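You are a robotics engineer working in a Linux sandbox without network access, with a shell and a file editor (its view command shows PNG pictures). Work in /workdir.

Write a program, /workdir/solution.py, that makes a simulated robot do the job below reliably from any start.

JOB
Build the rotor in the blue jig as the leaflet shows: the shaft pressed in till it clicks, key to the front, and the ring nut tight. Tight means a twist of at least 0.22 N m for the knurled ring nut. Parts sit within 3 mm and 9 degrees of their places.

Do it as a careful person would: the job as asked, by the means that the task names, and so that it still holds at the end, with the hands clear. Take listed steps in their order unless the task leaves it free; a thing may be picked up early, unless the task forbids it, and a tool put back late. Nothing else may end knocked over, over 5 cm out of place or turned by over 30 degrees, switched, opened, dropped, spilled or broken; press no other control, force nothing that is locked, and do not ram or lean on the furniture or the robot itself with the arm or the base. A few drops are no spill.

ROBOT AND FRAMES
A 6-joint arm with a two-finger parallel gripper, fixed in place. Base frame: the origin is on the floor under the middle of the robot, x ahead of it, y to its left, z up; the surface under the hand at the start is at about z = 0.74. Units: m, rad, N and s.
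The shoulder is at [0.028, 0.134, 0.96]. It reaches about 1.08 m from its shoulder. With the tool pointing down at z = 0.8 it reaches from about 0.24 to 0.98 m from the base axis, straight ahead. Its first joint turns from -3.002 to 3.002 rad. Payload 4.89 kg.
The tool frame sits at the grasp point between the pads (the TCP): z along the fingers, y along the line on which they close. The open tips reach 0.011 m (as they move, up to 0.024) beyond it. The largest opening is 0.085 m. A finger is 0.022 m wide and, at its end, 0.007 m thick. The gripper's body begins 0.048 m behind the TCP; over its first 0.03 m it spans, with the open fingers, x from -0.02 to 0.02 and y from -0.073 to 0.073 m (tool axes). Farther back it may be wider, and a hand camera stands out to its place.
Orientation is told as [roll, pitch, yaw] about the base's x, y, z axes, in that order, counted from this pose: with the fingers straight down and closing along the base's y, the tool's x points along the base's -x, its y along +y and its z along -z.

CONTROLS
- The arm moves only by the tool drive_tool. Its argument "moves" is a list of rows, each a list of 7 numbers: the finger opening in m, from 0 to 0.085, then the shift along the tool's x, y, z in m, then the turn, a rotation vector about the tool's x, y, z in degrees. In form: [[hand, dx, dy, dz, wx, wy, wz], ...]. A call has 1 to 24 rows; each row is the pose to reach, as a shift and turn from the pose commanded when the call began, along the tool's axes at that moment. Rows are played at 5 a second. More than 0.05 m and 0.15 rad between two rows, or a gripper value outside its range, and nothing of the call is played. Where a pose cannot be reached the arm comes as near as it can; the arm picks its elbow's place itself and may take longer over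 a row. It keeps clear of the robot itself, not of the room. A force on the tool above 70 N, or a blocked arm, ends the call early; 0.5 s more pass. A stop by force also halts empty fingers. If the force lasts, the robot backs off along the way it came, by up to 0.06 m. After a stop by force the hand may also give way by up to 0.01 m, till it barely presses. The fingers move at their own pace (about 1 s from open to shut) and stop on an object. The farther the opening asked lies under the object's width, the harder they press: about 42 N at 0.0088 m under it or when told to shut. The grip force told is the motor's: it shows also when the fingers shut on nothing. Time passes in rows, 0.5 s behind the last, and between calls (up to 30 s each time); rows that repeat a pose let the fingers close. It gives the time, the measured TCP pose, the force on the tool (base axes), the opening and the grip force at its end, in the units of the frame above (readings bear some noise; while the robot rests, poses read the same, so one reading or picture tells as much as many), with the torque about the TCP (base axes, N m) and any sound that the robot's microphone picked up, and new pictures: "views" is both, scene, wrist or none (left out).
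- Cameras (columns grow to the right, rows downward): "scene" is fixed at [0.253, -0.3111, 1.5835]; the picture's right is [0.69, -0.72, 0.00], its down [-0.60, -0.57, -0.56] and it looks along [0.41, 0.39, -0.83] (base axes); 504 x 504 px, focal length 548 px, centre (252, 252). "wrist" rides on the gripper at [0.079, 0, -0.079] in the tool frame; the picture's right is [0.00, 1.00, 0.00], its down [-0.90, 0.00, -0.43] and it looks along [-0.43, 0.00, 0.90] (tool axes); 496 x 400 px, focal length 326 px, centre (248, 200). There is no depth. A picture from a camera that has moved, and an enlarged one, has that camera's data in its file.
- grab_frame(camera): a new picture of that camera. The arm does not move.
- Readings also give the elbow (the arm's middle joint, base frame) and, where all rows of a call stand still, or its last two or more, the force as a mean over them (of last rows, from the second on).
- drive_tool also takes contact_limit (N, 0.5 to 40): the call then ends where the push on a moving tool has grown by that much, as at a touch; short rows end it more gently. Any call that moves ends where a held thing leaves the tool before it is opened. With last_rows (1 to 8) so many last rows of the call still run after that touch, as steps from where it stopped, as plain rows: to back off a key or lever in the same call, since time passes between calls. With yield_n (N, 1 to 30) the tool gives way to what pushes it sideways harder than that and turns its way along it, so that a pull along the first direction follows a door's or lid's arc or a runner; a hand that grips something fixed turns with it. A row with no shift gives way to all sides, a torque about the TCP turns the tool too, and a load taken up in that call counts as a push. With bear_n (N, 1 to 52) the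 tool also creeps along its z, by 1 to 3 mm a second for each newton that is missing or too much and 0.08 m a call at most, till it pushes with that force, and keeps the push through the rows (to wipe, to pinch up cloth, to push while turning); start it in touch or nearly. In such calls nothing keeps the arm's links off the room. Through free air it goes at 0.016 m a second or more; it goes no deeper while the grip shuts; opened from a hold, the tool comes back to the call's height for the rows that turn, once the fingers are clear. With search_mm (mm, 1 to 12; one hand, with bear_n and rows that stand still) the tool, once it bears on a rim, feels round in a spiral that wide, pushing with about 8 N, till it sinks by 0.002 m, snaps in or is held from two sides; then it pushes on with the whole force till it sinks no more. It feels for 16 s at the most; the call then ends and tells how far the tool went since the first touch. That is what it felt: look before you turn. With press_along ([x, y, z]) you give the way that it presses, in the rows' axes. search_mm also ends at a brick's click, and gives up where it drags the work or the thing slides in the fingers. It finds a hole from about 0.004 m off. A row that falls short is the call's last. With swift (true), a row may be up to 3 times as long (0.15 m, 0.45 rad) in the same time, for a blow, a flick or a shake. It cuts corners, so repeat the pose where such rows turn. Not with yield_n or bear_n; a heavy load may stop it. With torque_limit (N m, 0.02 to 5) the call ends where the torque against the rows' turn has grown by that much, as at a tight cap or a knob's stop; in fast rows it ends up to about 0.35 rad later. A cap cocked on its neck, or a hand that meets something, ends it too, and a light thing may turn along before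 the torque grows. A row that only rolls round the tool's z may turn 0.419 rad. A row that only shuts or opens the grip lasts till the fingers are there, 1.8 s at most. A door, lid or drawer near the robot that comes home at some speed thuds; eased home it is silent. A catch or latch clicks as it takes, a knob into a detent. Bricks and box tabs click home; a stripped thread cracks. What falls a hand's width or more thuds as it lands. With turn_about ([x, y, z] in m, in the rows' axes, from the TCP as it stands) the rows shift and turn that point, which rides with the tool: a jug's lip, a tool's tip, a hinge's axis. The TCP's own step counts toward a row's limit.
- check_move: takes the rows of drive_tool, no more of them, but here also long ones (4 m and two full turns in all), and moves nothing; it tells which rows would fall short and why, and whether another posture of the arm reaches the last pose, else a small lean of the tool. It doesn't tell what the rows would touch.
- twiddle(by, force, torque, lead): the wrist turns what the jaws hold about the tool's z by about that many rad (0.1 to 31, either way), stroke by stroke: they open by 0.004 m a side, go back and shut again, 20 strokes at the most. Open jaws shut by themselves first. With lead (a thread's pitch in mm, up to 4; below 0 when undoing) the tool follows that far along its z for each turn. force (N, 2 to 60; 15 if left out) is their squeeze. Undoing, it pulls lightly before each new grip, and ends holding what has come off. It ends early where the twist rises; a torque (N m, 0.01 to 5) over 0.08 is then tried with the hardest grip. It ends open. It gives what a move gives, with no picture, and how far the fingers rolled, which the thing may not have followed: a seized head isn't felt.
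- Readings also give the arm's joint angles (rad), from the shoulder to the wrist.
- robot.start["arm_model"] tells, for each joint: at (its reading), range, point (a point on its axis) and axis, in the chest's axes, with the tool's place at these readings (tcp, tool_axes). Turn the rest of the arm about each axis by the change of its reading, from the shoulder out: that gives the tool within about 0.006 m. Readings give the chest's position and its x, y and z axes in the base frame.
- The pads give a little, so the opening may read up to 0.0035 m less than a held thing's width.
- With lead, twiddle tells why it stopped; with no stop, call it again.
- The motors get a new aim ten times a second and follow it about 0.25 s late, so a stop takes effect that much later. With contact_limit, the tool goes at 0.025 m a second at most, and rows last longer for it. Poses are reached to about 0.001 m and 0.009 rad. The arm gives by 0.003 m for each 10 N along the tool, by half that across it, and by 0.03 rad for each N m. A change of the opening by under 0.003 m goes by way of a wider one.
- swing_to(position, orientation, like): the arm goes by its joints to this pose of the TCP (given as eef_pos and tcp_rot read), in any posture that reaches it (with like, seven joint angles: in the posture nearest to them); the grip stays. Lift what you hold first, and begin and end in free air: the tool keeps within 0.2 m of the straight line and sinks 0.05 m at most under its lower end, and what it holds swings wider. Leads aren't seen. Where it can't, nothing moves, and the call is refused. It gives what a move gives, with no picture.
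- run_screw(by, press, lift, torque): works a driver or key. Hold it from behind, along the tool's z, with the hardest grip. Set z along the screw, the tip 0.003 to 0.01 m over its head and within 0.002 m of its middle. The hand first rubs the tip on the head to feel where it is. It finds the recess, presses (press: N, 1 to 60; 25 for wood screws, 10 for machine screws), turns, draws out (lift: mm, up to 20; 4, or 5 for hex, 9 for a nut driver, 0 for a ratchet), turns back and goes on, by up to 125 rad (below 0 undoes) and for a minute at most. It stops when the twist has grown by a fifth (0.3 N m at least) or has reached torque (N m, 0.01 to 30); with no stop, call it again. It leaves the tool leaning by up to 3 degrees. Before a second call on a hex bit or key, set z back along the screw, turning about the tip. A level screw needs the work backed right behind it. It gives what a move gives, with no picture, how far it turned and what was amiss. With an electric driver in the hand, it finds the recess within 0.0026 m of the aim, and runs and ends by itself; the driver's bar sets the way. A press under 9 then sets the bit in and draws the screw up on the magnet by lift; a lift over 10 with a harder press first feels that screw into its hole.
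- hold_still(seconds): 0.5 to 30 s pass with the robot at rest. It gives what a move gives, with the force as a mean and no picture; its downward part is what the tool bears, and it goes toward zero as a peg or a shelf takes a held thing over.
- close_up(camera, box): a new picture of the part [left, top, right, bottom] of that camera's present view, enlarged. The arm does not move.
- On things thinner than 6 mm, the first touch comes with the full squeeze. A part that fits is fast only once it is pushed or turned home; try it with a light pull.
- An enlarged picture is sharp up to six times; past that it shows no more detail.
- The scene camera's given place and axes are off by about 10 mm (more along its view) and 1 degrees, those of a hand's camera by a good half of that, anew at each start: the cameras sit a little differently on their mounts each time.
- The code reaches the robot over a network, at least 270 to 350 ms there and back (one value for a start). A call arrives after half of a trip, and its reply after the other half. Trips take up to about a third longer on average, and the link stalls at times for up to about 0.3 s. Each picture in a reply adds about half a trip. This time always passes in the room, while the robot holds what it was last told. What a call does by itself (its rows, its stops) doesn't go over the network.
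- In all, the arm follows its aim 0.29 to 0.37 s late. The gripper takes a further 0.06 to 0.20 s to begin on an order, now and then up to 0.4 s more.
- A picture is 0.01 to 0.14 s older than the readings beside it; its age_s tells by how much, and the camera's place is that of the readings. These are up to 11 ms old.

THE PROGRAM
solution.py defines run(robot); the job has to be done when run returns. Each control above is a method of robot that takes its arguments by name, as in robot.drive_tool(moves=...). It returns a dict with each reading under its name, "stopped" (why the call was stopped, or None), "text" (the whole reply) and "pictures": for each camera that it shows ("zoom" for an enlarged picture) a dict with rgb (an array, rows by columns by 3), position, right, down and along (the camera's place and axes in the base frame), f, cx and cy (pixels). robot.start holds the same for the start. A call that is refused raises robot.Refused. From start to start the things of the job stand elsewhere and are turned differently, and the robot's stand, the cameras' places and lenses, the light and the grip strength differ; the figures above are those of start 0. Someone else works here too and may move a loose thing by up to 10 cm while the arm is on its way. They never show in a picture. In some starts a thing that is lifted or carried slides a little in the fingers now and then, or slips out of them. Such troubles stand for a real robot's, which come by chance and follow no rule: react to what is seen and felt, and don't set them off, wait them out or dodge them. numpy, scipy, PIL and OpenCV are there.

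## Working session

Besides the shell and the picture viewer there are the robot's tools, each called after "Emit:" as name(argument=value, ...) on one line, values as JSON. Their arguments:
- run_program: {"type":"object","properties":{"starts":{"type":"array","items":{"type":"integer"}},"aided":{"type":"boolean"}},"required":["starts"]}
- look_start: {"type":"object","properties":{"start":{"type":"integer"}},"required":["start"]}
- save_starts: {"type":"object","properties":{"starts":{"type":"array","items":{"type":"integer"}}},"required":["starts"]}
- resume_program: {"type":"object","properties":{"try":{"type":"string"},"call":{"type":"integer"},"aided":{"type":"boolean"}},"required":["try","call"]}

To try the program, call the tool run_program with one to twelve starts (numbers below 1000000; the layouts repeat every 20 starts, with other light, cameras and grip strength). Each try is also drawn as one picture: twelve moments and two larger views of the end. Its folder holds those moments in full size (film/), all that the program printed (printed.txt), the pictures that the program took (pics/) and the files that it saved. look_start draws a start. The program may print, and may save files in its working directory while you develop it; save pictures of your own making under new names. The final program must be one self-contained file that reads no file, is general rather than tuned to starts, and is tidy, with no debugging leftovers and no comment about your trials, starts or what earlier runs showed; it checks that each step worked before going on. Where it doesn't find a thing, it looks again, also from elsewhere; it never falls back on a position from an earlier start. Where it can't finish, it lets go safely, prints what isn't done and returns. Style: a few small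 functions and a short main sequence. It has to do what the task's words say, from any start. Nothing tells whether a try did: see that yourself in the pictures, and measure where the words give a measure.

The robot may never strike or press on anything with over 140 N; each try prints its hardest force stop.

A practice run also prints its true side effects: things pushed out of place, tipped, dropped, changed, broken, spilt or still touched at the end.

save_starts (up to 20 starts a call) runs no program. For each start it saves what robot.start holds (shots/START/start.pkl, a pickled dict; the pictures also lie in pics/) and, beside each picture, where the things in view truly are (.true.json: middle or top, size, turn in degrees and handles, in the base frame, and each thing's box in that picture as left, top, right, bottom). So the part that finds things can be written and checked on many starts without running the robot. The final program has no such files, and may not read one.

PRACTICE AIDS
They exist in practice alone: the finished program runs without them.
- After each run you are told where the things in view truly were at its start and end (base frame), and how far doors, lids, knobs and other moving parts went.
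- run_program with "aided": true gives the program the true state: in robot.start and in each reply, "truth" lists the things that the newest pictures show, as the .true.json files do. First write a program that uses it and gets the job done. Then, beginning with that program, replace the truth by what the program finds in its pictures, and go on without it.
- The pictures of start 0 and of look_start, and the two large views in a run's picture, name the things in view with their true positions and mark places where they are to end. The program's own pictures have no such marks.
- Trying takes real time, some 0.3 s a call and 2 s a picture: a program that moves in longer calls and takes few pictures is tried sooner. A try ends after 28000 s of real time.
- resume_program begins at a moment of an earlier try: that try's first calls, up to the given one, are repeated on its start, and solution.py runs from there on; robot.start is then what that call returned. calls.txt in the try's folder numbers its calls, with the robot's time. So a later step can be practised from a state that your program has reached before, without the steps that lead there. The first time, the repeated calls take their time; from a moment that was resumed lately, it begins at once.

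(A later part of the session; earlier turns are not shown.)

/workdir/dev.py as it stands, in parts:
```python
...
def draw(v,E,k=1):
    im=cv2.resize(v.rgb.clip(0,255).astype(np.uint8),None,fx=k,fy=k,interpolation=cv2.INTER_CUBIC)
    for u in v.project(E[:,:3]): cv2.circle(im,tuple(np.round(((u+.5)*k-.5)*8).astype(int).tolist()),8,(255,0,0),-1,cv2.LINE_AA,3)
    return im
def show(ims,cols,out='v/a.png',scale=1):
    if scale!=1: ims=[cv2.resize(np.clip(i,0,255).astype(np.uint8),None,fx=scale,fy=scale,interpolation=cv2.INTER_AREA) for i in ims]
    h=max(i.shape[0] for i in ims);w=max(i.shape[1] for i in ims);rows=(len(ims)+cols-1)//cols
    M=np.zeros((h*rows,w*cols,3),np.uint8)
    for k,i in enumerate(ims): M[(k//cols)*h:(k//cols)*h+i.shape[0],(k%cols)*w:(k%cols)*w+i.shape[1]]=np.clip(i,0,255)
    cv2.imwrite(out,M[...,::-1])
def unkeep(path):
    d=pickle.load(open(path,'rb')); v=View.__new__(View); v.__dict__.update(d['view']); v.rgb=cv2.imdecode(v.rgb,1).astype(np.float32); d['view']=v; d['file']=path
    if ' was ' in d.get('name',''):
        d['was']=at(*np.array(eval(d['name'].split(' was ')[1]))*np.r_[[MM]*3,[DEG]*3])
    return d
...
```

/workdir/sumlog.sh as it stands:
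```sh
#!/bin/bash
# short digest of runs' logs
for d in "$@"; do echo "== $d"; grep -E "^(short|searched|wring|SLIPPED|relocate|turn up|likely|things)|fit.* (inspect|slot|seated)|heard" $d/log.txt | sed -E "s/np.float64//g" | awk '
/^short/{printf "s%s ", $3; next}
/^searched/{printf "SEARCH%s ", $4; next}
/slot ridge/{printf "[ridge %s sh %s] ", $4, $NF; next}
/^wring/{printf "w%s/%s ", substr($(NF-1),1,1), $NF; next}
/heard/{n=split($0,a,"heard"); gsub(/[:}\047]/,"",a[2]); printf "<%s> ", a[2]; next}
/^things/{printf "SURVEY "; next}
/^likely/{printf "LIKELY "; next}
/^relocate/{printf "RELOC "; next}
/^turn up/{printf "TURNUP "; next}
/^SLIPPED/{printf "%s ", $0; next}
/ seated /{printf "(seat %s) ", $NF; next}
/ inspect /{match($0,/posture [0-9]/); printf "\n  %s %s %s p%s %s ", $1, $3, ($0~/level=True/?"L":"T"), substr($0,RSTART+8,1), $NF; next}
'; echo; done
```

Emit:
run_program(starts=[44,46,47,48,49,50,51,52,53,54,55,56], aided=false)

```text
start 44: the program ran to its end; ended at 743 s after 283 calls; force stops 0; side effects: none; picture: runs/023_start44/film.png
truly, at the start (base frame, m): end ring middle [0.613, 0.094, 0.744], turned 87.0 degrees; lamination pack middle [0.786, -0.018, 0.749], turned 116.0 degrees; lamination pack middle [0.66, 0.243, 0.749], turned 176.0 degrees; end ring middle [0.579, -0.175, 0.744], turned -95.0 degrees; magnet block middle [0.74, -0.207, 0.761], turned -90.0 degrees; magnet block middle [0.74, -0.252, 0.761], turned -90.0 degrees; magnet block middle [0.74, -0.297, 0.761], turned -90.0 degrees; magnet block middle [0.74, -0.342, 0.761], turned -90.0 degrees; ball bearing middle [0.8, -0.389, 0.744], turned -156.0 degrees; rotor shaft middle [0.76, 0.11, 0.803], turned -50.0 degrees; knurled ring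 nut middle [0.641, -0.348, 0.746], turned 46.0 degrees
truly, at the end (base frame, m): end ring middle [0.68, -0.06, 0.832], turned -92.0 degrees; lamination pack middle [0.68, -0.06, 0.801], turned -91.0 degrees; lamination pack middle [0.68, -0.06, 0.819], turned -91.0 degrees; end ring middle [0.68, -0.06, 0.788], turned -92.0 degrees; ball bearing middle [0.68, -0.06, 0.853], turned -156.0 degrees; rotor shaft middle [0.68, -0.06, 0.814], turned -90.0 degrees; knurled ring nut middle [0.68, -0.06, 0.842], turned 21.0 degrees; leaflet middle [1.008, -0.071, 0.873], turned -88.0 degrees
The rotor is built.

start 46: the program ran to its end; ended at 826 s after 315 calls; force stops 0; side effects: none; picture: runs/023_start46/film.png
truly, at the start (base frame, m): end ring middle [0.585, 0.071, 0.744], turned -154.0 degrees; lamination pack middle [0.461, 0.159, 0.749], turned -4.0 degrees; lamination pack middle [0.631, 0.29, 0.749], turned 25.0 degrees; end ring middle [0.499, -0.028, 0.744], turned 87.0 degrees; magnet block middle [0.69, -0.208, 0.761], turned -90.0 degrees; magnet block middle [0.69, -0.253, 0.761], turned -90.0 degrees; magnet block middle [0.69, -0.298, 0.761], turned -90.0 degrees; magnet block middle [0.69, -0.343, 0.761], turned -90.0 degrees; ball bearing middle [0.572, -0.351, 0.744], turned -20.0 degrees; rotor shaft middle [0.71, 0.11, 0.803], turned -50.0 degrees; knurled ring nut middle [0.505, -0.16, 0.746], turned 24.0 degrees; leaflet middle [0.851, -0.145, 0.873], turned -93.0 degrees
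truly, at the end (base frame, m): end ring middle [0.63, -0.06, 0.832], turned -92.0 degrees; lamination pack middle [0.63, -0.06, 0.801], turned -90.0 degrees; lamination pack middle [0.63, -0.06, 0.819], turned -92.0 degrees; end ring middle [0.63, -0.06, 0.788], turned -90.0 degrees; ball bearing middle [0.63, -0.06, 0.853], turned -21.0 degrees; rotor shaft middle [0.63, -0.06, 0.814], turned -90.0 degrees; knurled ring nut middle [0.63, -0.06, 0.842], turned -1.0 degrees; leaflet middle [0.851, -0.145, 0.873], turned -93.0 degrees
The rotor is built.

start 47: the program ran to its end; ended at 896 s after 347 calls; force stops 0; side effects: none; picture: runs/023_start47/film.png
truly, at the start (base frame, m): end ring middle [0.65, 0.192, 0.744], turned -59.0 degrees; lamination pack middle [0.71, 0.354, 0.749], turned -134.0 degrees; lamination pack middle [0.801, -0.013, 0.749], turned 78.0 degrees; end ring middle [0.587, -0.113, 0.744], turned 156.0 degrees; magnet block middle [0.74, -0.157, 0.761], turned -90.0 degrees; magnet block middle [0.74, -0.202, 0.761], turned -90.0 degrees; magnet block middle [0.74, -0.247, 0.761], turned -90.0 degrees; magnet block middle [0.74, -0.292, 0.761], turned -90.0 degrees; ball bearing middle [0.512, -0.159, 0.744], turned 134.0 degrees; rotor shaft middle [0.76, 0.16, 0.803], turned -50.0 degrees; knurled ring nut middle [0.619, -0.276, 0.746], turned 52.0 degrees
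truly, at the end (base frame, m): end ring middle [0.68, -0.01, 0.832], turned -91.0 degrees; lamination pack middle [0.68, -0.01, 0.819], turned -91.0 degrees; lamination pack middle [0.68, -0.01, 0.801], turned -90.0 degrees; end ring middle [0.68, -0.01, 0.788], turned -93.0 degrees; ball bearing middle [0.68, -0.01, 0.853], turned 134.0 degrees; rotor shaft middle [0.68, -0.01, 0.814], turned -90.0 degrees; knurled ring nut middle [0.68, -0.01, 0.842], turned 28.0 degrees; leaflet middle [0.993, 0.045, 0.873], turned -86.0 degrees
The rotor is built.

start 48: the program ran to its end; ended at 683 s after 254 calls; force stops 0; side effects: none; picture: runs/023_start48/film.png
truly, at the start (base frame, m): end ring middle [0.521, 0.301, 0.744], turned -98.0 degrees; lamination pack middle [0.411, 0.025, 0.749], turned -5.0 degrees; lamination pack middle [0.687, 0.419, 0.749], turned 140.0 degrees; end ring middle [0.543, -0.051, 0.744], turned -19.0 degrees; magnet block middle [0.64, -0.057, 0.761], turned -90.0 degrees; magnet block middle [0.64, -0.102, 0.761], turned -90.0 degrees; magnet block middle [0.64, -0.147, 0.761], turned -90.0 degrees; magnet block middle [0.64, -0.192, 0.761], turned -90.0 degrees; ball bearing middle [0.744, -0.17, 0.744], turned 4.0 degrees; rotor shaft middle [0.66, 0.26, 0.803], turned -50.0 degrees; knurled ring nut middle [0.411, -0.046, 0.746], turned 61.0 degrees; leaflet middle [0.857, 0.134, 0.873], turned -103.0 degrees
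truly, at the end (base frame, m): end ring middle [0.58, 0.09, 0.832], turned -91.0 degrees; lamination pack middle [0.58, 0.09, 0.801], turned -91.0 degrees; lamination pack middle [0.58, 0.09, 0.819], turned -89.0 degrees; end ring middle [0.58, 0.09, 0.788], turned -88.0 degrees; ball bearing middle [0.58, 0.09, 0.853], turned 7.0 degrees; rotor shaft middle [0.58, 0.09, 0.814], turned -91.0 degrees; knurled ring nut middle [0.58, 0.09, 0.842], turned 36.0 degrees; leaflet middle [0.857, 0.134, 0.873], turned -103.0 degrees
The rotor is built.

start 49: the program ran to its end; ended at 827 s after 310 calls; force stops 0; side effects: none; picture: runs/023_start49/film.png
truly, at the start (base frame, m): end ring middle [0.611, 0.18, 0.744], turned -46.0 degrees; lamination pack middle [0.441, -0.082, 0.749], turned -160.0 degrees; lamination pack middle [0.851, 0.328, 0.749], turned 175.0 degrees; end ring middle [0.48, 0.035, 0.744], turned 175.0 degrees; magnet block middle [0.69, -0.157, 0.761], turned -90.0 degrees; magnet block middle [0.69, -0.202, 0.761], turned -90.0 degrees; magnet block middle [0.69, -0.247, 0.761], turned -90.0 degrees; magnet block middle [0.69, -0.292, 0.761], turned -90.0 degrees; ball bearing middle [0.573, -0.115, 0.744], turned 41.0 degrees; rotor shaft middle [0.71, 0.16, 0.803], turned -50.0 degrees; knurled ring nut middle [0.614, -0.248, 0.746], turned 129.0 degrees
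truly, at the end (base frame, m): end ring middle [0.63, -0.01, 0.832], turned -91.0 degrees; lamination pack middle [0.63, -0.01, 0.801], turned -91.0 degrees; lamination pack middle [0.63, -0.01, 0.819], turned -92.0 degrees; end ring middle [0.63, -0.01, 0.788], turned -91.0 degrees; ball bearing middle [0.63, -0.009, 0.853], turned 41.0 degrees; rotor shaft middle [0.63, -0.01, 0.814], turned -90.0 degrees; knurled ring nut middle [0.63, -0.01, 0.842], turned 95.0 degrees; leaflet middle [0.91, 0.033, 0.873], turned -93.0 degrees
The rotor is built.

start 50: the program ran to its end; ended at 850 s after 292 calls; force stops 0; side effects: none; picture: runs/023_start50/film.png
truly, at the start (base frame, m): end ring middle [0.682, 0.244, 0.744], turned 146.0 degrees; lamination pack middle [0.589, 0.214, 0.749], turned -166.0 degrees; end ring middle [0.642, -0.013, 0.744], turned 53.0 degrees; magnet block middle [0.79, -0.058, 0.761], turned -90.0 degrees; magnet block middle [0.79, -0.103, 0.761], turned -90.0 degrees; magnet block middle [0.79, -0.148, 0.761], turned -90.0 degrees; magnet block middle [0.79, -0.193, 0.761], turned -90.0 degrees; ball bearing middle [0.857, -0.317, 0.744], turned -75.0 degrees; rotor shaft middle [0.81, 0.26, 0.803], turned -50.0 degrees; knurled ring nut middle [0.582, -0.138, 0.746], turned 59.0 degrees
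truly, at the end (base frame, m): end ring middle [0.73, 0.09, 0.832], turned -90.0 degrees; lamination pack middle [0.73, 0.09, 0.801], turned -89.0 degrees; lamination pack middle [0.73, 0.09, 0.819], turned -90.0 degrees; end ring middle [0.73, 0.09, 0.788], turned -93.0 degrees; ball bearing middle [0.73, 0.09, 0.853], turned -76.0 degrees; rotor shaft middle [0.73, 0.09, 0.814], turned -90.0 degrees; knurled ring nut middle [0.73, 0.09, 0.842], turned 31.0 degrees; leaflet middle [0.981, 0.028, 0.873], turned -85.0 degrees
The rotor is built.

start 51: the program ran to its end; ended at 699 s after 259 calls; force stops 0; side effects: none; picture: runs/023_start51/film.png
truly, at the start (base frame, m): end ring middle [0.651, 0.16, 0.744], turned -92.0 degrees; lamination pack middle [0.518, 0.049, 0.749], turned -68.0 degrees; lamination pack middle [0.524, 0.306, 0.749], turned -54.0 degrees; end ring middle [0.569, -0.154, 0.744], turned -134.0 degrees; magnet block middle [0.74, -0.157, 0.761], turned -90.0 degrees; magnet block middle [0.74, -0.202, 0.761], turned -90.0 degrees; magnet block middle [0.74, -0.247, 0.761], turned -90.0 degrees; magnet block middle [0.74, -0.292, 0.761], turned -90.0 degrees; ball bearing middle [0.754, -0.458, 0.744], turned 15.0 degrees; rotor shaft middle [0.76, 0.16, 0.803], turned -50.0 degrees; knurled ring nut middle [0.667, -0.191, 0.746], turned 45.0 degrees
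truly, at the end (base frame, m): end ring middle [0.68, -0.01, 0.788], turned -92.0 degrees; lamination pack middle [0.68, -0.01, 0.801], turned -91.0 degrees; lamination pack middle [0.68, -0.01, 0.819], turned -90.0 degrees; end ring middle [0.68, -0.01, 0.832], turned -90.0 degrees; ball bearing middle [0.68, -0.01, 0.853], turned 15.0 degrees; rotor shaft middle [0.68, -0.01, 0.814], turned -90.0 degrees; knurled ring nut middle [0.68, -0.01, 0.842], turned 17.0 degrees; leaflet middle [0.996, 0.097, 0.873], turned -87.0 degrees
The rotor is built.

start 52: the program ran to its end; ended at 744 s after 275 calls; force stops 0; side effects: none; picture: runs/023_start52/film.png
truly, at the start (base frame, m): end ring middle [0.405, 0.06, 0.744], turned 0.0 degrees; lamination pack middle [0.702, -0.14, 0.749], turned -162.0 degrees; lamination pack middle [0.714, 0.183, 0.749], turned -18.0 degrees; end ring middle [0.415, -0.171, 0.744], turned -53.0 degrees; magnet block middle [0.64, -0.257, 0.761], turned -90.0 degrees; magnet block middle [0.64, -0.302, 0.761], turned -90.0 degrees; magnet block middle [0.64, -0.347, 0.761], turned -90.0 degrees; magnet block middle [0.64, -0.392, 0.761], turned -90.0 degrees; ball bearing middle [0.434, -0.471, 0.744], turned -82.0 degrees; rotor shaft middle [0.66, 0.06, 0.803], turned -50.0 degrees; knurled ring nut middle [0.384, -0.335, 0.746], turned 147.0 degrees
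truly, at the end (base frame, m): end ring middle [0.58, -0.11, 0.832], turned -90.0 degrees; lamination pack middle [0.58, -0.11, 0.801], turned -90.0 degrees; lamination pack middle [0.58, -0.11, 0.819], turned -90.0 degrees; end ring middle [0.58, -0.11, 0.788], turned -91.0 degrees; ball bearing middle [0.58, -0.11, 0.853], turned -83.0 degrees; rotor shaft middle [0.58, -0.11, 0.814], turned -90.0 degrees; knurled ring nut middle [0.58, -0.11, 0.842], turned 120.0 degrees; leaflet middle [0.87, -0.14, 0.873], turned -86.0 degrees
The rotor is built.

start 53: the program ran to its end; ended at 678 s after 254 calls; force stops 0; side effects: none; picture: runs/023_start53/film.png
truly, at the start (base frame, m): end ring middle [0.496, 0.107, 0.744], turned 2.0 degrees; lamination pack middle [0.565, -0.037, 0.749], turned 111.0 degrees; lamination pack middle [0.869, 0.312, 0.749], turned 27.0 degrees; end ring middle [0.542, -0.148, 0.744], turned 50.0 degrees; magnet block middle [0.74, -0.107, 0.761], turned -90.0 degrees; magnet block middle [0.74, -0.152, 0.761], turned -90.0 degrees; magnet block middle [0.74, -0.197, 0.761], turned -90.0 degrees; magnet block middle [0.74, -0.242, 0.761], turned -90.0 degrees; ball bearing middle [0.552, -0.247, 0.744], turned 102.0 degrees; rotor shaft middle [0.76, 0.21, 0.803], turned -50.0 degrees; knurled ring nut middle [0.68, -0.086, 0.746], turned 100.0 degrees
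truly, at the end (base frame, m): end ring middle [0.68, 0.04, 0.788], turned -89.0 degrees; lamination pack middle [0.68, 0.04, 0.801], turned -89.0 degrees; lamination pack middle [0.68, 0.04, 0.819], turned -90.0 degrees; end ring middle [0.68, 0.04, 0.832], turned -91.0 degrees; ball bearing middle [0.68, 0.04, 0.853], turned 102.0 degrees; rotor shaft middle [0.68, 0.04, 0.814], turned -90.0 degrees; knurled ring nut middle [0.68, 0.04, 0.842], turned 75.0 degrees; leaflet middle [0.971, -0.085, 0.873], turned -93.0 degrees
The rotor is built.

start 54: the program ran to its end; ended at 649 s after 251 calls; force stops 0; side effects: none; picture: runs/023_start54/film.png
truly, at the start (base frame, m): end ring middle [0.56, 0.025, 0.744], turned 37.0 degrees; lamination pack middle [0.736, 0.313, 0.749], turned 146.0 degrees; lamination pack middle [0.739, 0.166, 0.749], turned 80.0 degrees; end ring middle [0.65, -0.147, 0.744], turned -124.0 degrees; magnet block middle [0.79, -0.157, 0.761], turned -90.0 degrees; magnet block middle [0.79, -0.202, 0.761], turned -90.0 degrees; magnet block middle [0.79, -0.247, 0.761], turned -90.0 degrees; magnet block middle [0.79, -0.292, 0.761], turned -90.0 degrees; ball bearing middle [0.681, -0.41, 0.744], turned -138.0 degrees; rotor shaft middle [0.81, 0.16, 0.803], turned -50.0 degrees; knurled ring nut middle [0.668, -0.247, 0.746], turned -96.0 degrees
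truly, at the end (base frame, m): end ring middle [0.73, -0.01, 0.832], turned -90.0 degrees; lamination pack middle [0.73, -0.009, 0.819], turned -90.0 degrees; lamination pack middle [0.73, -0.009, 0.801], turned -90.0 degrees; end ring middle [0.73, -0.009, 0.788], turned -90.0 degrees; ball bearing middle [0.73, -0.01, 0.853], turned -138.0 degrees; rotor shaft middle [0.73, -0.01, 0.814], turned -90.0 degrees; knurled ring nut middle [0.73, -0.01, 0.842], turned -123.0 degrees; leaflet middle [1.014, -0.127, 0.873], turned -97.0 degrees
The rotor is built.

start 55: the program ran to its end; ended at 762 s after 280 calls; force stops 0; side effects: none; picture: runs/023_start55/film.png
truly, at the start (base frame, m): end ring middle [0.611, 0.111, 0.744], turned -7.0 degrees; lamination pack middle [0.763, 0.312, 0.749], turned 5.0 degrees; lamination pack middle [0.56, 0.281, 0.749], turned -11.0 degrees; end ring middle [0.705, -0.128, 0.744], turned 40.0 degrees; magnet block middle [0.79, -0.108, 0.761], turned -90.0 degrees; magnet block middle [0.79, -0.153, 0.761], turned -90.0 degrees; magnet block middle [0.79, -0.198, 0.761], turned -90.0 degrees; magnet block middle [0.79, -0.243, 0.761], turned -90.0 degrees; ball bearing middle [0.615, -0.198, 0.744], turned -93.0 degrees; rotor shaft middle [0.81, 0.21, 0.803], turned -50.0 degrees; knurled ring nut middle [0.606, -0.138, 0.746], turned 83.0 degrees
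truly, at the end (base frame, m): end ring middle [0.73, 0.04, 0.788], turned -92.0 degrees; lamination pack middle [0.73, 0.04, 0.801], turned -91.0 degrees; lamination pack middle [0.73, 0.04, 0.819], turned -91.0 degrees; end ring middle [0.73, 0.04, 0.832], turned -91.0 degrees; ball bearing middle [0.73, 0.04, 0.853], turned -93.0 degrees; rotor shaft middle [0.73, 0.04, 0.814], turned -90.0 degrees; knurled ring nut middle [0.73, 0.04, 0.842], turned 58.0 degrees; leaflet middle [1.01, 0.075, 0.873], turned -101.0 degrees
The rotor is built.

start 56: the program ran to its end; ended at 1072 s after 381 calls; force stops 0; side effects: none; picture: runs/023_start56/film.png
truly, at the start (base frame, m): end ring middle [0.545, 0.064, 0.744], turned 20.0 degrees; lamination pack middle [0.589, 0.318, 0.749], turned 17.0 degrees; lamination pack middle [0.526, 0.196, 0.749], turned -88.0 degrees; end ring middle [0.61, -0.101, 0.744], turned -27.0 degrees; magnet block middle [0.74, -0.108, 0.761], turned -90.0 degrees; magnet block middle [0.74, -0.153, 0.761], turned -90.0 degrees; magnet block middle [0.74, -0.198, 0.761], turned -90.0 degrees; magnet block middle [0.74, -0.243, 0.761], turned -90.0 degrees; ball bearing middle [0.499, -0.168, 0.744], turned -115.0 degrees; rotor shaft middle [0.76, 0.21, 0.803], turned -50.0 degrees; knurled ring nut middle [0.607, -0.181, 0.746], turned 160.0 degrees
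truly, at the end (base frame, m): end ring middle [0.68, 0.04, 0.788], turned -91.0 degrees; lamination pack middle [0.68, 0.04, 0.819], turned -90.0 degrees; lamination pack middle [0.68, 0.04, 0.801], turned -90.0 degrees; end ring middle [0.68, 0.04, 0.832], turned -90.0 degrees; ball bearing middle [0.68, 0.04, 0.853], turned -114.0 degrees; rotor shaft middle [0.68, 0.04, 0.814], turned -92.0 degrees; knurled ring nut middle [0.68, 0.04, 0.842], turned 132.0 degrees; leaflet middle [0.981, 0.038, 0.873], turned -87.0 degrees
The rotor is built.
```

```bash
cd /workdir && ./sumlog.sh runs/023_start*
```

```text
== runs/023_start44
SURVEY SURVEY SURVEY < snap> s-0.1 (seat 0.96) 
  fit013 end L p0 1.00 s-2.6 (seat 0.98) 
  fit018 lamination L p0 0.99 s-2.1 (seat 0.98) 
  fit022 lamination L p0 1.00 s0.4 (seat 0.97) s-1.7 [ridge 6.4 sh 1.00] s-1.5 [ridge 7.0 sh 1.00] s-1.6 [ridge 6.2 sh 1.00] s-2.2 [ridge 6.3 sh 1.00] 
  fit042 end L p0 1.00 s0.4 (seat 0.92) 
  fit046 ring L p0 0.99 s10.7 wF/0.03 wF/0.02 wT/-0.18 wT/-0.15 wF/0.33 wF/0.24 wF/0.23 wF/0.22 wF/0.19 wF/0.24 (seat 0.88) 
  fit050 ball L p0 1.00 s-0.6 (seat 1.00) 
== runs/023_start46
SURVEY SURVEY SURVEY SURVEY < snap> s0.4 (seat 0.96) 
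  fit013 end L p0 1.00 s-0.5 (seat 0.95) 
  fit017 lamination L p1 0.34 
  fit018 lamination T p1 0.35 
  fit019 lamination L p0 1.00 s-3.3 (seat 0.98) 
  fit023 lamination L p0 0.29 
  fit024 lamination T p1 0.34 
  fit025 lamination L p0 1.00 s0.6 (seat 0.94) s-2.9 [ridge 5.5 sh 0.97] s-1.3 [ridge 6.2 sh 1.00] s-0.9 [ridge 5.5 sh 1.00] s-3.2 [ridge 6.6 sh 1.00] SURVEY 
  fit045 end L p0 1.00 s1.0 (seat 0.81) 
  fit049 ring L p0 0.98 s11.0 wF/0.06 wF/0.07 wT/-0.29 wT/-0.19 wF/0.17 wF/0.24 wF/0.28 wF/0.35 wF/0.29 wF/0.28 (seat 0.88) 
  fit053 ball L p0 1.00 s0.3 (seat 1.00) 
== runs/023_start47
SURVEY SURVEY SURVEY SURVEY < snap> s-0.1 (seat 0.95) 
  fit013 end L p0 1.00 s-1.2 (seat 0.89) 
  fit017 lamination L p0 0.98 < thud> SLIPPED lamination pack (seat 0.15) (seat 0.14) SURVEY 
  fit021 lamination L p0 0.99 s-2.6 (seat 0.98) 
  fit025 lamination L p0 0.99 (seat 0.18) (seat 0.22) SURVEY 
  fit029 lamination L p0 0.99 SLIPPED lamination pack (seat 0.15) (seat 0.20) SURVEY 
  fit033 lamination L p0 0.99 s0.2 (seat 0.96) s-2.1 [ridge 8.3 sh 1.00] s-0.3 [ridge 6.8 sh 1.00] s-0.5 [ridge 6.6 sh 1.00] s13.6 s-1.7 [ridge 5.3 sh 1.00] 
  fit054 end L p0 1.00 s0.4 (seat 0.87) 
  fit058 ring L p0 0.97 s10.7 wF/0.04 wF/-0.02 wT/-0.1 wT/-0.22 wF/0.23 wF/0.25 wF/0.31 wF/0.34 wF/0.32 wF/0.27 (seat 0.86) 
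  fit062 ball L p0 1.00 s-0.7 (seat 1.00) 
== runs/023_start48
SURVEY SURVEY SURVEY < snap> s0.2 (seat 0.95) 
  fit013 end L p0 1.00 s-0.7 (seat 0.97) 
  fit017 lamination L p0 1.00 s-0.6 (seat 0.98) 
  fit021 lamination L p0 0.97 s0.1 (seat 0.94) s-2.4 [ridge 4.5 sh 0.91] s-2.0 [ridge 4.9 sh 1.00] s0.1 [ridge 7.0 sh 1.00] s-2.8 [ridge 1.6 sh 0.72] [ridge 5.6 sh 1.00] 
  fit042 end L p0 1.00 s0.4 (seat 0.87) 
  fit046 ring L p0 0.99 s10.4 wF/0.03 wF/0.03 wT/-0.23 wT/-0.12 wT/0.37 (seat 0.88) 
  fit050 ball L p0 1.00 s-0.7 (seat 1.00) 
== runs/023_start49
SURVEY SURVEY SURVEY < snap> s-0.1 (seat 0.97) 
  fit013 end L p0 1.00 s-1.3 (seat 0.92) 
  fit017 lamination L p0 0.28 
  fit018 lamination T p1 0.36 
  fit019 lamination L p0 1.00 s-1.3 (seat 0.99) 
  fit023 lamination L p0 0.26 
  fit024 lamination T p1 0.39 
  fit025 lamination L p0 0.98 s0.6 (seat 0.98) s-2.0 [ridge 7.1 sh 1.00] s-0.5 [ridge 7.3 sh 1.00] s-1.6 [ridge 5.4 sh 1.00] s-2.6 [ridge 6.3 sh 1.00] SURVEY LIKELY 
  fit045 end L p0 1.00 s0.6 (seat 0.92) 
  fit049 ring L p0 0.97 (seat 0.26) (seat 0.19) SURVEY 
  fit053 ring L p0 0.97 s10.6 wF/0.0 wF/0.04 wT/-0.41 wT/-0.45 wF/0.33 wF/0.3 wF/0.3 wF/0.3 wF/0.26 wF/0.29 (seat 0.89) 
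  fit057 ball L p0 1.00 s-0.4 (seat 1.00) 
== runs/023_start50
SURVEY SURVEY SURVEY < snap> s0.2 (seat 0.96) 
  fit013 end L p0 1.00 s-1.8 (seat 0.90) 
  fit017 lamination L p0 1.00 s-0.8 (seat 0.98) SURVEY LIKELY 
  fit021 lamination L p1 0.23 
  fit022 lamination T p1 0.30 
  fit023 lamination L p1 0.56 
  fit024 lamination T p1 0.62 
  fit025 lamination L p1 0.48 
  fit026 lamination T p1 0.48 
  fit027 lamination L p1 0.46 
  fit028 lamination T p1 0.57 
  fit029 lamination L p1 0.54 
  fit030 lamination T p1 0.54 
  fit031 lamination L p1 0.61 
  fit032 lamination T p1 0.61 
  fit033 lamination L p1 0.55 
  fit034 lamination T p1 0.55 
  fit035 lamination L p1 0.25 
  fit036 lamination T p1 0.25 SURVEY 
  fit037 lamination L p0 1.00 s0.1 (seat 0.98) SURVEY s-1.1 [ridge 5.9 sh 0.91] s-0.5 [ridge 6.8 sh 1.00] s-1.4 [ridge 7.1 sh 1.00] s-1.5 [ridge 7.9 sh 1.00] 
  fit057 end L p0 1.00 s0.5 (seat 0.87) 
  fit061 ring L p0 0.99 s10.4 wF/0.01 wF/0.01 wT/-0.28 wT/-0.22 wT/0.37 (seat 0.90) 
  fit065 ball L p0 1.00 s-0.6 (seat 1.00) 
== runs/023_start51
SURVEY SURVEY SURVEY < snap> s-0.1 (seat 0.94) 
  fit013 end L p0 1.00 s-1.6 (seat 0.95) 
  fit017 lamination L p0 1.00 s-0.6 (seat 0.98) 
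  fit021 lamination L p0 1.00 (seat 0.19) (seat 0.19) SURVEY 
  fit025 lamination L p0 1.00 s0.3 (seat 0.98) s-2.6 [ridge 5.4 sh 1.00] s-1.1 [ridge 5.2 sh 1.00] s13.8 s-1.5 [ridge 6.8 sh 1.00] s-1.6 [ridge 7.8 sh 1.00] 
  fit046 end L p0 1.00 s0.5 (seat 0.84) 
  fit050 ring L p0 0.96 s10.9 wF/0.04 wF/0.03 wT/-0.35 wT/-0.39 wT/0.4 (seat 0.85) 
  fit054 ball L p0 1.00 s-0.2 (seat 1.00) 
== runs/023_start52
SURVEY SURVEY SURVEY < snap> s0.1 (seat 0.95) 
  fit013 end L p0 1.00 s-1.9 (seat 0.97) 
  fit017 lamination L p0 0.98 s-2.1 (seat 0.98) 
  fit021 lamination L p0 1.00 (seat 0.16) (seat 0.17) SURVEY 
  fit025 lamination L p0 0.99 s0.4 (seat 1.00) s-1.5 [ridge 6.7 sh 1.00] s-2.1 [ridge 7.0 sh 0.91] s-1.9 [ridge 5.7 sh 1.00] s-1.1 [ridge 8.8 sh 1.00] 
  fit045 end L p0 1.00 s0.7 (seat 0.90) 
  fit049 ring L p0 0.97 s10.8 wF/-0.01 wF/0.04 wT/-0.12 wT/-0.19 wF/0.35 wT/0.43 (seat 0.84) 
  fit053 ball L p0 1.00 < thud> SLIPPED ball bearing (seat 0.10) (seat 0.06) SURVEY 
  fit057 ball L p0 1.00 s-0.4 (seat 1.00) 
== runs/023_start53
SURVEY SURVEY SURVEY < snap> s-0.1 (seat 0.96) 
  fit013 end L p0 1.00 s-1.5 (seat 0.94) 
  fit017 lamination L p0 1.00 s-0.1 (seat 0.98) 
  fit021 lamination L p0 0.98 s0.1 (seat 0.98) s-1.6 [ridge 6.5 sh 1.00] s-0.5 [ridge 5.8 sh 1.00] s-1.3 [ridge 5.6 sh 1.00] s-3.8 [ridge 6.8 sh 1.00] 
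  fit041 end L p0 1.00 s0.3 (seat 0.87) 
  fit045 ring L p0 0.97 s10.4 wF/0.0 wF/0.05 wT/-0.13 wT/-0.22 wF/0.35 wT/0.44 (seat 0.85) 
  fit049 ball L p0 1.00 s-0.4 (seat 1.00) 
== runs/023_start54
SURVEY SURVEY SURVEY < snap> s-0.2 (seat 0.95) 
  fit013 end L p0 1.00 s-1.7 (seat 0.97) 
  fit017 lamination L p0 1.00 s-1.7 (seat 0.99) 
  fit021 lamination L p0 1.00 s0.5 (seat 0.99) s-1.8 [ridge 5.8 sh 1.00] s-0.7 [ridge 7.6 sh 1.00] s-1.9 [ridge 7.1 sh 1.00] s-1.0 [ridge 8.4 sh 1.00] 
  fit041 end L p0 1.00 s0.7 (seat 0.92) 
  fit045 ring L p0 0.97 s11.0 wF/0.04 wF/0.01 wT/-0.22 wT/-0.15 wT/0.42 (seat 0.84) 
  fit049 ball L p0 1.00 s-0.4 (seat 1.00) 
== runs/023_start55
SURVEY SURVEY SURVEY < snap> s-0.1 (seat 0.96) 
  fit013 end L p0 1.00 s-2.9 (seat 0.92) 
  fit017 lamination L p0 0.32 
  fit018 lamination T p1 0.38 
  fit019 lamination L p0 1.00 s-2.1 (seat 0.99) 
  fit023 lamination L p0 0.34 
  fit024 lamination T p1 0.42 
  fit025 lamination L p0 1.00 s0.5 (seat 0.98) s-3.2 [ridge 5.1 sh 1.00] s-1.6 [ridge 5.6 sh 1.00] s-2.4 [ridge 6.9 sh 1.00] s-2.2 [ridge 5.8 sh 1.00] SURVEY 
  fit045 end L p0 1.00 s0.5 (seat 0.87) 
  fit049 ring L p0 0.96 s10.7 wF/0.05 wF/0.07 wT/-0.17 wT/-0.3 wF/0.22 wF/0.27 wF/0.3 wF/0.33 wF/0.29 wF/0.3 (seat 0.86) 
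  fit053 ball L p0 1.00 s-0.3 (seat 1.00) 
== runs/023_start56
SURVEY SURVEY SURVEY < snap> s0.5 (seat 0.94) 
  fit013 end L p0 1.00 s-1.7 (seat 0.92) 
  fit017 lamination L p0 1.00 s-2.9 (seat 0.98) 
  fit021 lamination L p0 1.00 s0.5 (seat 0.97) s-1.9 [ridge 6.0 sh 0.78] [ridge 6.7 sh 0.81] < thud> SLIPPED magnet [ridge 0.6 sh 1.00] SURVEY s-1.5 [ridge 4.5 sh 1.00] s-1.3 [ridge 5.6 sh 1.00] SURVEY LIKELY 
  fit041 magnet L p1 0.54 
  fit042 magnet T p0 0.56 
  fit043 magnet L p1 1.00 RELOC 
  fit044 magnet L p1 0.99 TURNUP SLIPPED magnet [ridge 0.9 sh 1.00] SURVEY SURVEY LIKELY 
  fit046 magnet L p0 0.57 
  fit047 magnet T p2 0.65 
  fit048 magnet L p0 0.37 
  fit049 magnet T p0 0.37 
  fit050 magnet L p2 0.93 < thud> SLIPPED magnet [ridge 0.8 sh 1.00] SURVEY SURVEY LIKELY 
  fit053 magnet L p0 0.92 RELOC 
  fit054 magnet L p0 0.91 TURNUP 
  fit055 magnet L p2 0.85 
  fit056 magnet T p2 0.85 s-2.1 [ridge 8.0 sh 1.00] 
  fit060 end L p0 1.00 s0.5 (seat 0.86) 
  fit064 ring L p0 0.97 s10.5 wF/0.01 wF/0.03 wT/-0.15 wT/-0.29 wT/0.48 (seat 0.89) 
  fit068 ball L p0 1.00 s-0.4 (seat 1.00) 
```

View /workdir/runs/023_start56/film.png

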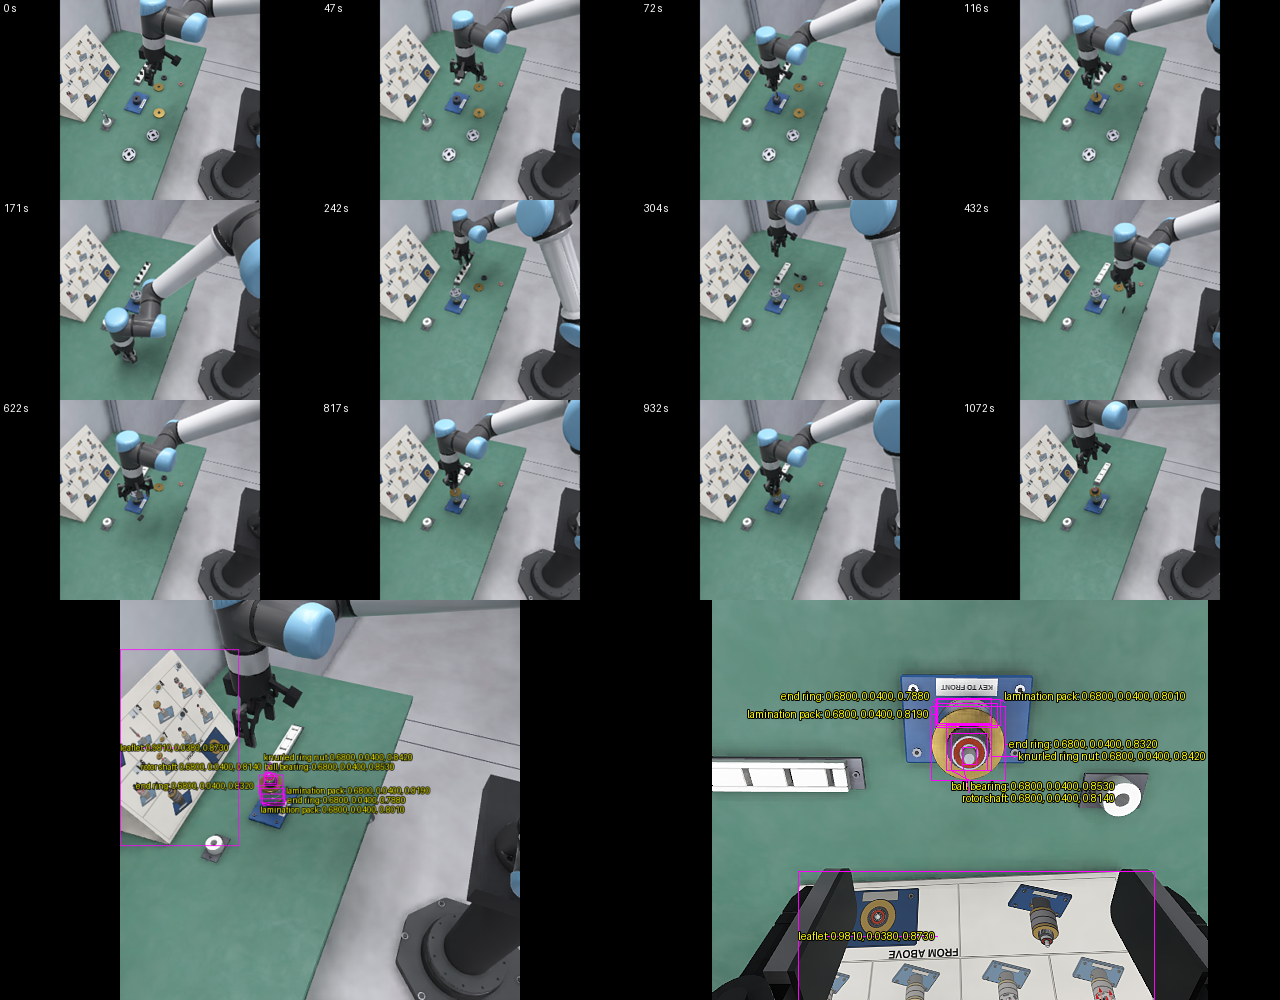

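```bash
cd /workdir && cat dev.py | head -70; grep -n "slot ridge" runs/023_start56/log.txt; grep -n "slot ridge" runs/023_start48/log.txt; grep -n "^things\|^likely" runs/023_start50/log.txt
```

```text
import json,glob,pickle,sys,time
from PIL import Image
exec(''.join(open(f).read() for f in sorted(glob.glob('/workdir/src/*.py'))))
np.set_printoptions(precision=3,suppress=True,linewidth=160)
def pic(path):
    d=json.load(open(path[:-4]+'.json')); d['rgb']=np.array(Image.open(path).convert('RGB')); return d
def draw(v,E,k=1):
    im=cv2.resize(v.rgb.clip(0,255).astype(np.uint8),None,fx=k,fy=k,interpolation=cv2.INTER_CUBIC)
    for u in v.project(E[:,:3]): cv2.circle(im,tuple(np.round(((u+.5)*k-.5)*8).astype(int).tolist()),8,(255,0,0),-1,cv2.LINE_AA,3)
    return im
def show(ims,cols,out='v/a.png',scale=1):
    if scale!=1: ims=[cv2.resize(np.clip(i,0,255).astype(np.uint8),None,fx=scale,fy=scale,interpolation=cv2.INTER_AREA) for i in ims]
    h=max(i.shape[0] for i in ims);w=max(i.shape[1] for i in ims);rows=(len(ims)+cols-1)//cols
    M=np.zeros((h*rows,w*cols,3),np.uint8)
    for k,i in enumerate(ims): M[(k//cols)*h:(k//cols)*h+i.shape[0],(k%cols)*w:(k%cols)*w+i.shape[1]]=np.clip(i,0,255)
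    cv2.imwrite(out,M[...,::-1])
def unkeep(path):
    d=pickle.load(open(path,'rb')); v=View.__new__(View); v.__dict__.update(d['view']); v.rgb=cv2.imdecode(v.rgb,1).astype(np.float32); d['view']=v; d['file']=path
    if ' was ' in d.get('name',''):
        d['was']=at(*np.array(eval(d['name'].split(' was ')[1]))*np.r_[[MM]*3,[DEG]*3])
    return d
def load_run(run,key=''):
    out=[unkeep(f) for f in sorted(glob.glob(f'/workdir/runs/{run}/fit*.pkl'))]
    return [d for d in out if d['name'].startswith(key)]
115:fit028 slot ridge 6.0 rim [0.3, -0.1, 0.0, -0.0, -0.0, 0.0]: [694.9, 54.5, 827.8, -0.0, -0.0, 45.2] share 0.78
120:fit029 slot ridge 6.7 rim [0.3, -0.3, 0.0, -0.0, -0.0, 0.1]: [695.0, 54.4, 827.8, -0.0, -0.0, 45.2] share 0.81
133:fit032 slot ridge 0.6 rim [0.2, -0.0, 0.0, 0.0, -0.0, 0.0]: [694.8, 24.5, 827.8, 0.0, -0.0, -44.8] share 1.00
159:fit036 slot ridge 4.5 rim [0.3, 0.1, 0.0, 0.0, -0.0, 0.0]: [694.9, 24.6, 827.8, 0.0, -0.0, -44.8] share 1.00
176:fit040 slot ridge 5.6 rim [-0.1, 0.1, 0.0, -0.0, 0.0, 0.1]: [664.9, 54.1, 827.8, -0.0, 0.0, 135.2] share 1.00
218:fit045 slot ridge 0.9 rim [0.1, 0.1, 0.0, 0.0, 0.0, 0.1]: [665.0, 24.5, 827.8, 0.0, 0.0, -134.8] share 1.00
253:fit052 slot ridge 0.8 rim [-0.2, 0.3, 0.0, 0.0, 0.0, 0.1]: [665.3, 24.6, 827.8, 0.0, 0.0, -134.8] share 1.00
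314:fit059 slot ridge 8.0 rim [-0.4, 0.3, 0.0, 0.0, 0.0, 0.1]: [665.5, 24.8, 827.8, 0.0, 0.0, -134.8] share 1.00
121:fit028 slot ridge 4.5 rim [0.1, 0.0, -0.0, -0.0, 0.0, 0.4]: [594.4, 105.8, 827.9, -0.0, 0.0, 45.8] share 0.91
142:fit032 slot ridge 4.9 rim [-0.1, 0.6, -0.0, -0.0, 0.0, 0.7]: [594.8, 76.5, 827.9, -0.0, 0.0, -43.9] share 1.00
160:fit036 slot ridge 7.0 rim [0.3, 0.4, -0.0, 0.0, -0.0, 0.8]: [564.2, 105.4, 827.9, 0.0, -0.0, 136.2] share 1.00
179:fit040 slot ridge 1.6 rim [-0.3, 0.7, 0.0, 0.0, 0.0, 1.4]: [565.6, 75.5, 827.9, 0.0, 0.0, -133.3] share 0.72
184:fit041 slot ridge 5.6 rim [0.0, 0.6, -0.0, -0.0, -0.0, 1.2]: [565.3, 75.4, 827.9, -0.0, -0.0, -133.4] share 1.00
2:things 1 [('ring nut', [589, -126]), ('ball bearing', [861, -304]), ('tray', [795, -115]), ('end ring', [647, -4]), ('jig', [734, 98]), ('other', [819, 291]), ('other', [862, 367])]
6:things 2 [('jig', [732, 93]), ('tray', [792, -121]), ('end ring', [642, -9]), ('end ring', [684, 250]), ('ring nut', [581, -131]), ('ball bearing', [861, -316]), ('stand', [815, 268]), ('lamination pack', [587, 224]), ('other', [838, 321])]
26:things 3 [('jig', [732, 92]), ('tray', [791, -123]), ('end ring', [645, -10]), ('end ring', [684, 245]), ('ring nut', [583, -136]), ('ball bearing', [859, -314]), ('stand', [812, 264]), ('lamination pack', [587, 219]), ('other', [834, 316])]
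90:things 4 [('jig', [732, 92]), ('tray', [791, -124]), ('end ring', [684, 245]), ('ring nut', [583, -137]), ('stand', [812, 261]), ('ball bearing', [859, -314])]
91:likely [[683.0, 240.0], [790.0, -128.0], [811.0, 263.0], [790.0, -83.0], [788.0, -58.0], [790.0, -173.0], [788.0, -194.0], [587.0, -139.0]]
127:things 5 [('jig', [732, 92]), ('end ring', [684, 246]), ('ring nut', [584, -136]), ('lamination pack', [689, 474]), ('stand', [814, 263]), ('ball bearing', [859, -314])]
153:things 6 [('jig', [731, 92]), ('tray', [791, -123]), ('ring nut', [584, -136]), ('ball bearing', [859, -314]), ('end ring', [684, 245]), ('stand', [812, 261])]
```

```bash
cd /workdir && cat > t70.py <<'E'
from dev import *
ims=[]
for f in ['023_start56/fit028','023_start56/fit029','023_start56/fit036','023_start48/fit040','023_start48/fit041','023_start48/fit028']:
    d=unkeep(f'runs/{f}.pkl'); ims.append(draw(d['view'],d['edges']))
show(ims,3)
ims=[unkeep(f)['view'].rgb for s in (2,4,5) for f in sorted(glob.glob(f'runs/023_start50/survey0{s}_*.pkl'))]
show(ims,3,'v/b.png')
E
python3 t70.py; sed -n 100,122p runs/023_start56/log.txt | cut -c1-220
```

```text
tray stripes 4 min 52 med 184
fit025 find magnet: [739.9, -242.9, 779.0, 0.0, 0.0, 89.6] share 1.00
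grip [739.9, -242.9, 789.2, 0.0, 0.0, 90.0] clearance 0.001
   t=201.6 [740.2, -242.7, 814.7, -0.1, 0.0, 90.3] F[0.9, 0.3, -0.2] M[0.03, 0.02, 0.01] w=29.9 g=0.1  
fit026 near magnet: [739.6, -243.4, 779.0, -0.0, -0.0, 90.0] share 1.00
   t=204.2 [740.1, -242.9, 789.7, -0.2, 0.1, 89.8] F[0.6, 0.4, 0.1] M[-0.04, -0.01, -0.02] w=29.9 g=0.0  
   t=206.2 [740.2, -242.8, 789.6, -0.2, 0.1, 89.8] F[0.1, -0.2, -0.2] M[-0.01, -0.01, 0.04] w=17.8 g=39.2  
   t=209.9 [693.6, 54.8, 920.7, -0.1, 0.1, 45.2] F[0.4, 0.0, 0.1] M[0.01, -0.01, -0.04] w=17.8 g=38.7  
fit027 held magnet [-0.6, -0.1, -12.8, 0.2, -0.2, 0.2] was [-0.6, 0.0, -10.6, 0.2, -0.1, 0.2]: [693.3, 54.0, 907.8, 0.1, -0.1, 45.4] share 1.00
   t=212.0 [694.6, 54.8, 878.7, -0.1, 0.1, 44.7] F[0.1, -0.5, -0.1] M[0.03, 0.01, 0.0] w=17.8 g=38.9  
at mouth [0.33 0.01 0.96 4.65]
   t=214.6 [695.4, 54.8, 857.8, -0.1, 0.1, 44.7] F[-0.4, -0.1, -0.3] M[0.03, 0.0, -0.01] w=17.8 g=38.6  
short by -1.9 [-0.47  0.01 21.86  4.65]
   t=216.4 [695.3, 54.9, 857.8, -0.6, 0.3, 44.7] F[0.1, -0.9, -1.1] M[0.01, 0.02, -0.02] w=29.6 g=0.0  
   t=219.8 [680.5, 39.4, 915.3, 0.2, 0.0, 0.1] F[-0.5, -0.4, 0.0] M[-0.03, 0.02, 0.01] w=29.6 g=0.0  
fit028 slot ridge 6.0 rim [0.3, -0.1, 0.0, -0.0, -0.0, 0.0]: [694.9, 54.5, 827.8, -0.0, -0.0, 45.2] share 0.78
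   t=223.8 [694.3, 54.4, 886.9, 0.3, 0.1, 45.0] F[-0.8, 0.4, -0.4] M[0.05, -0.03, 0.0] w=0.0 g=31.5  
   t=227.2 [694.4, 54.4, 851.9, -0.2, -0.1, 45.3] F[0.0, 0.3, 0.1] M[0.0, 0.0, 0.0] w=0.0 g=31.5  
   t=228.6 [694.3, 54.3, 914.8, -0.2, -0.1, 45.3] F[0.3, 0.4, -0.1] M[0.01, 0.03, -0.02] w=0.0 g=31.1  
   t=232.3 [680.3, 39.4, 914.6, -0.2, -0.2, -0.1] F[-0.4, 0.1, -0.1] M[0.01, 0.05, 0.04] w=30.2 g=0.2  
fit029 slot ridge 6.7 rim [0.3, -0.3, 0.0, -0.0, -0.0, 0.1]: [695.0, 54.4, 827.8, -0.0, -0.0, 45.2] share 0.81
   t=236.4 [742.7, -175.3, 913.9, 0.0, 0.4, 0.0] F[0.1, -0.9, -0.3] M[-0.01, 0.02, 0.01] w=85.2 g=0.0  
tray stripes 3 min 52 med 191
```

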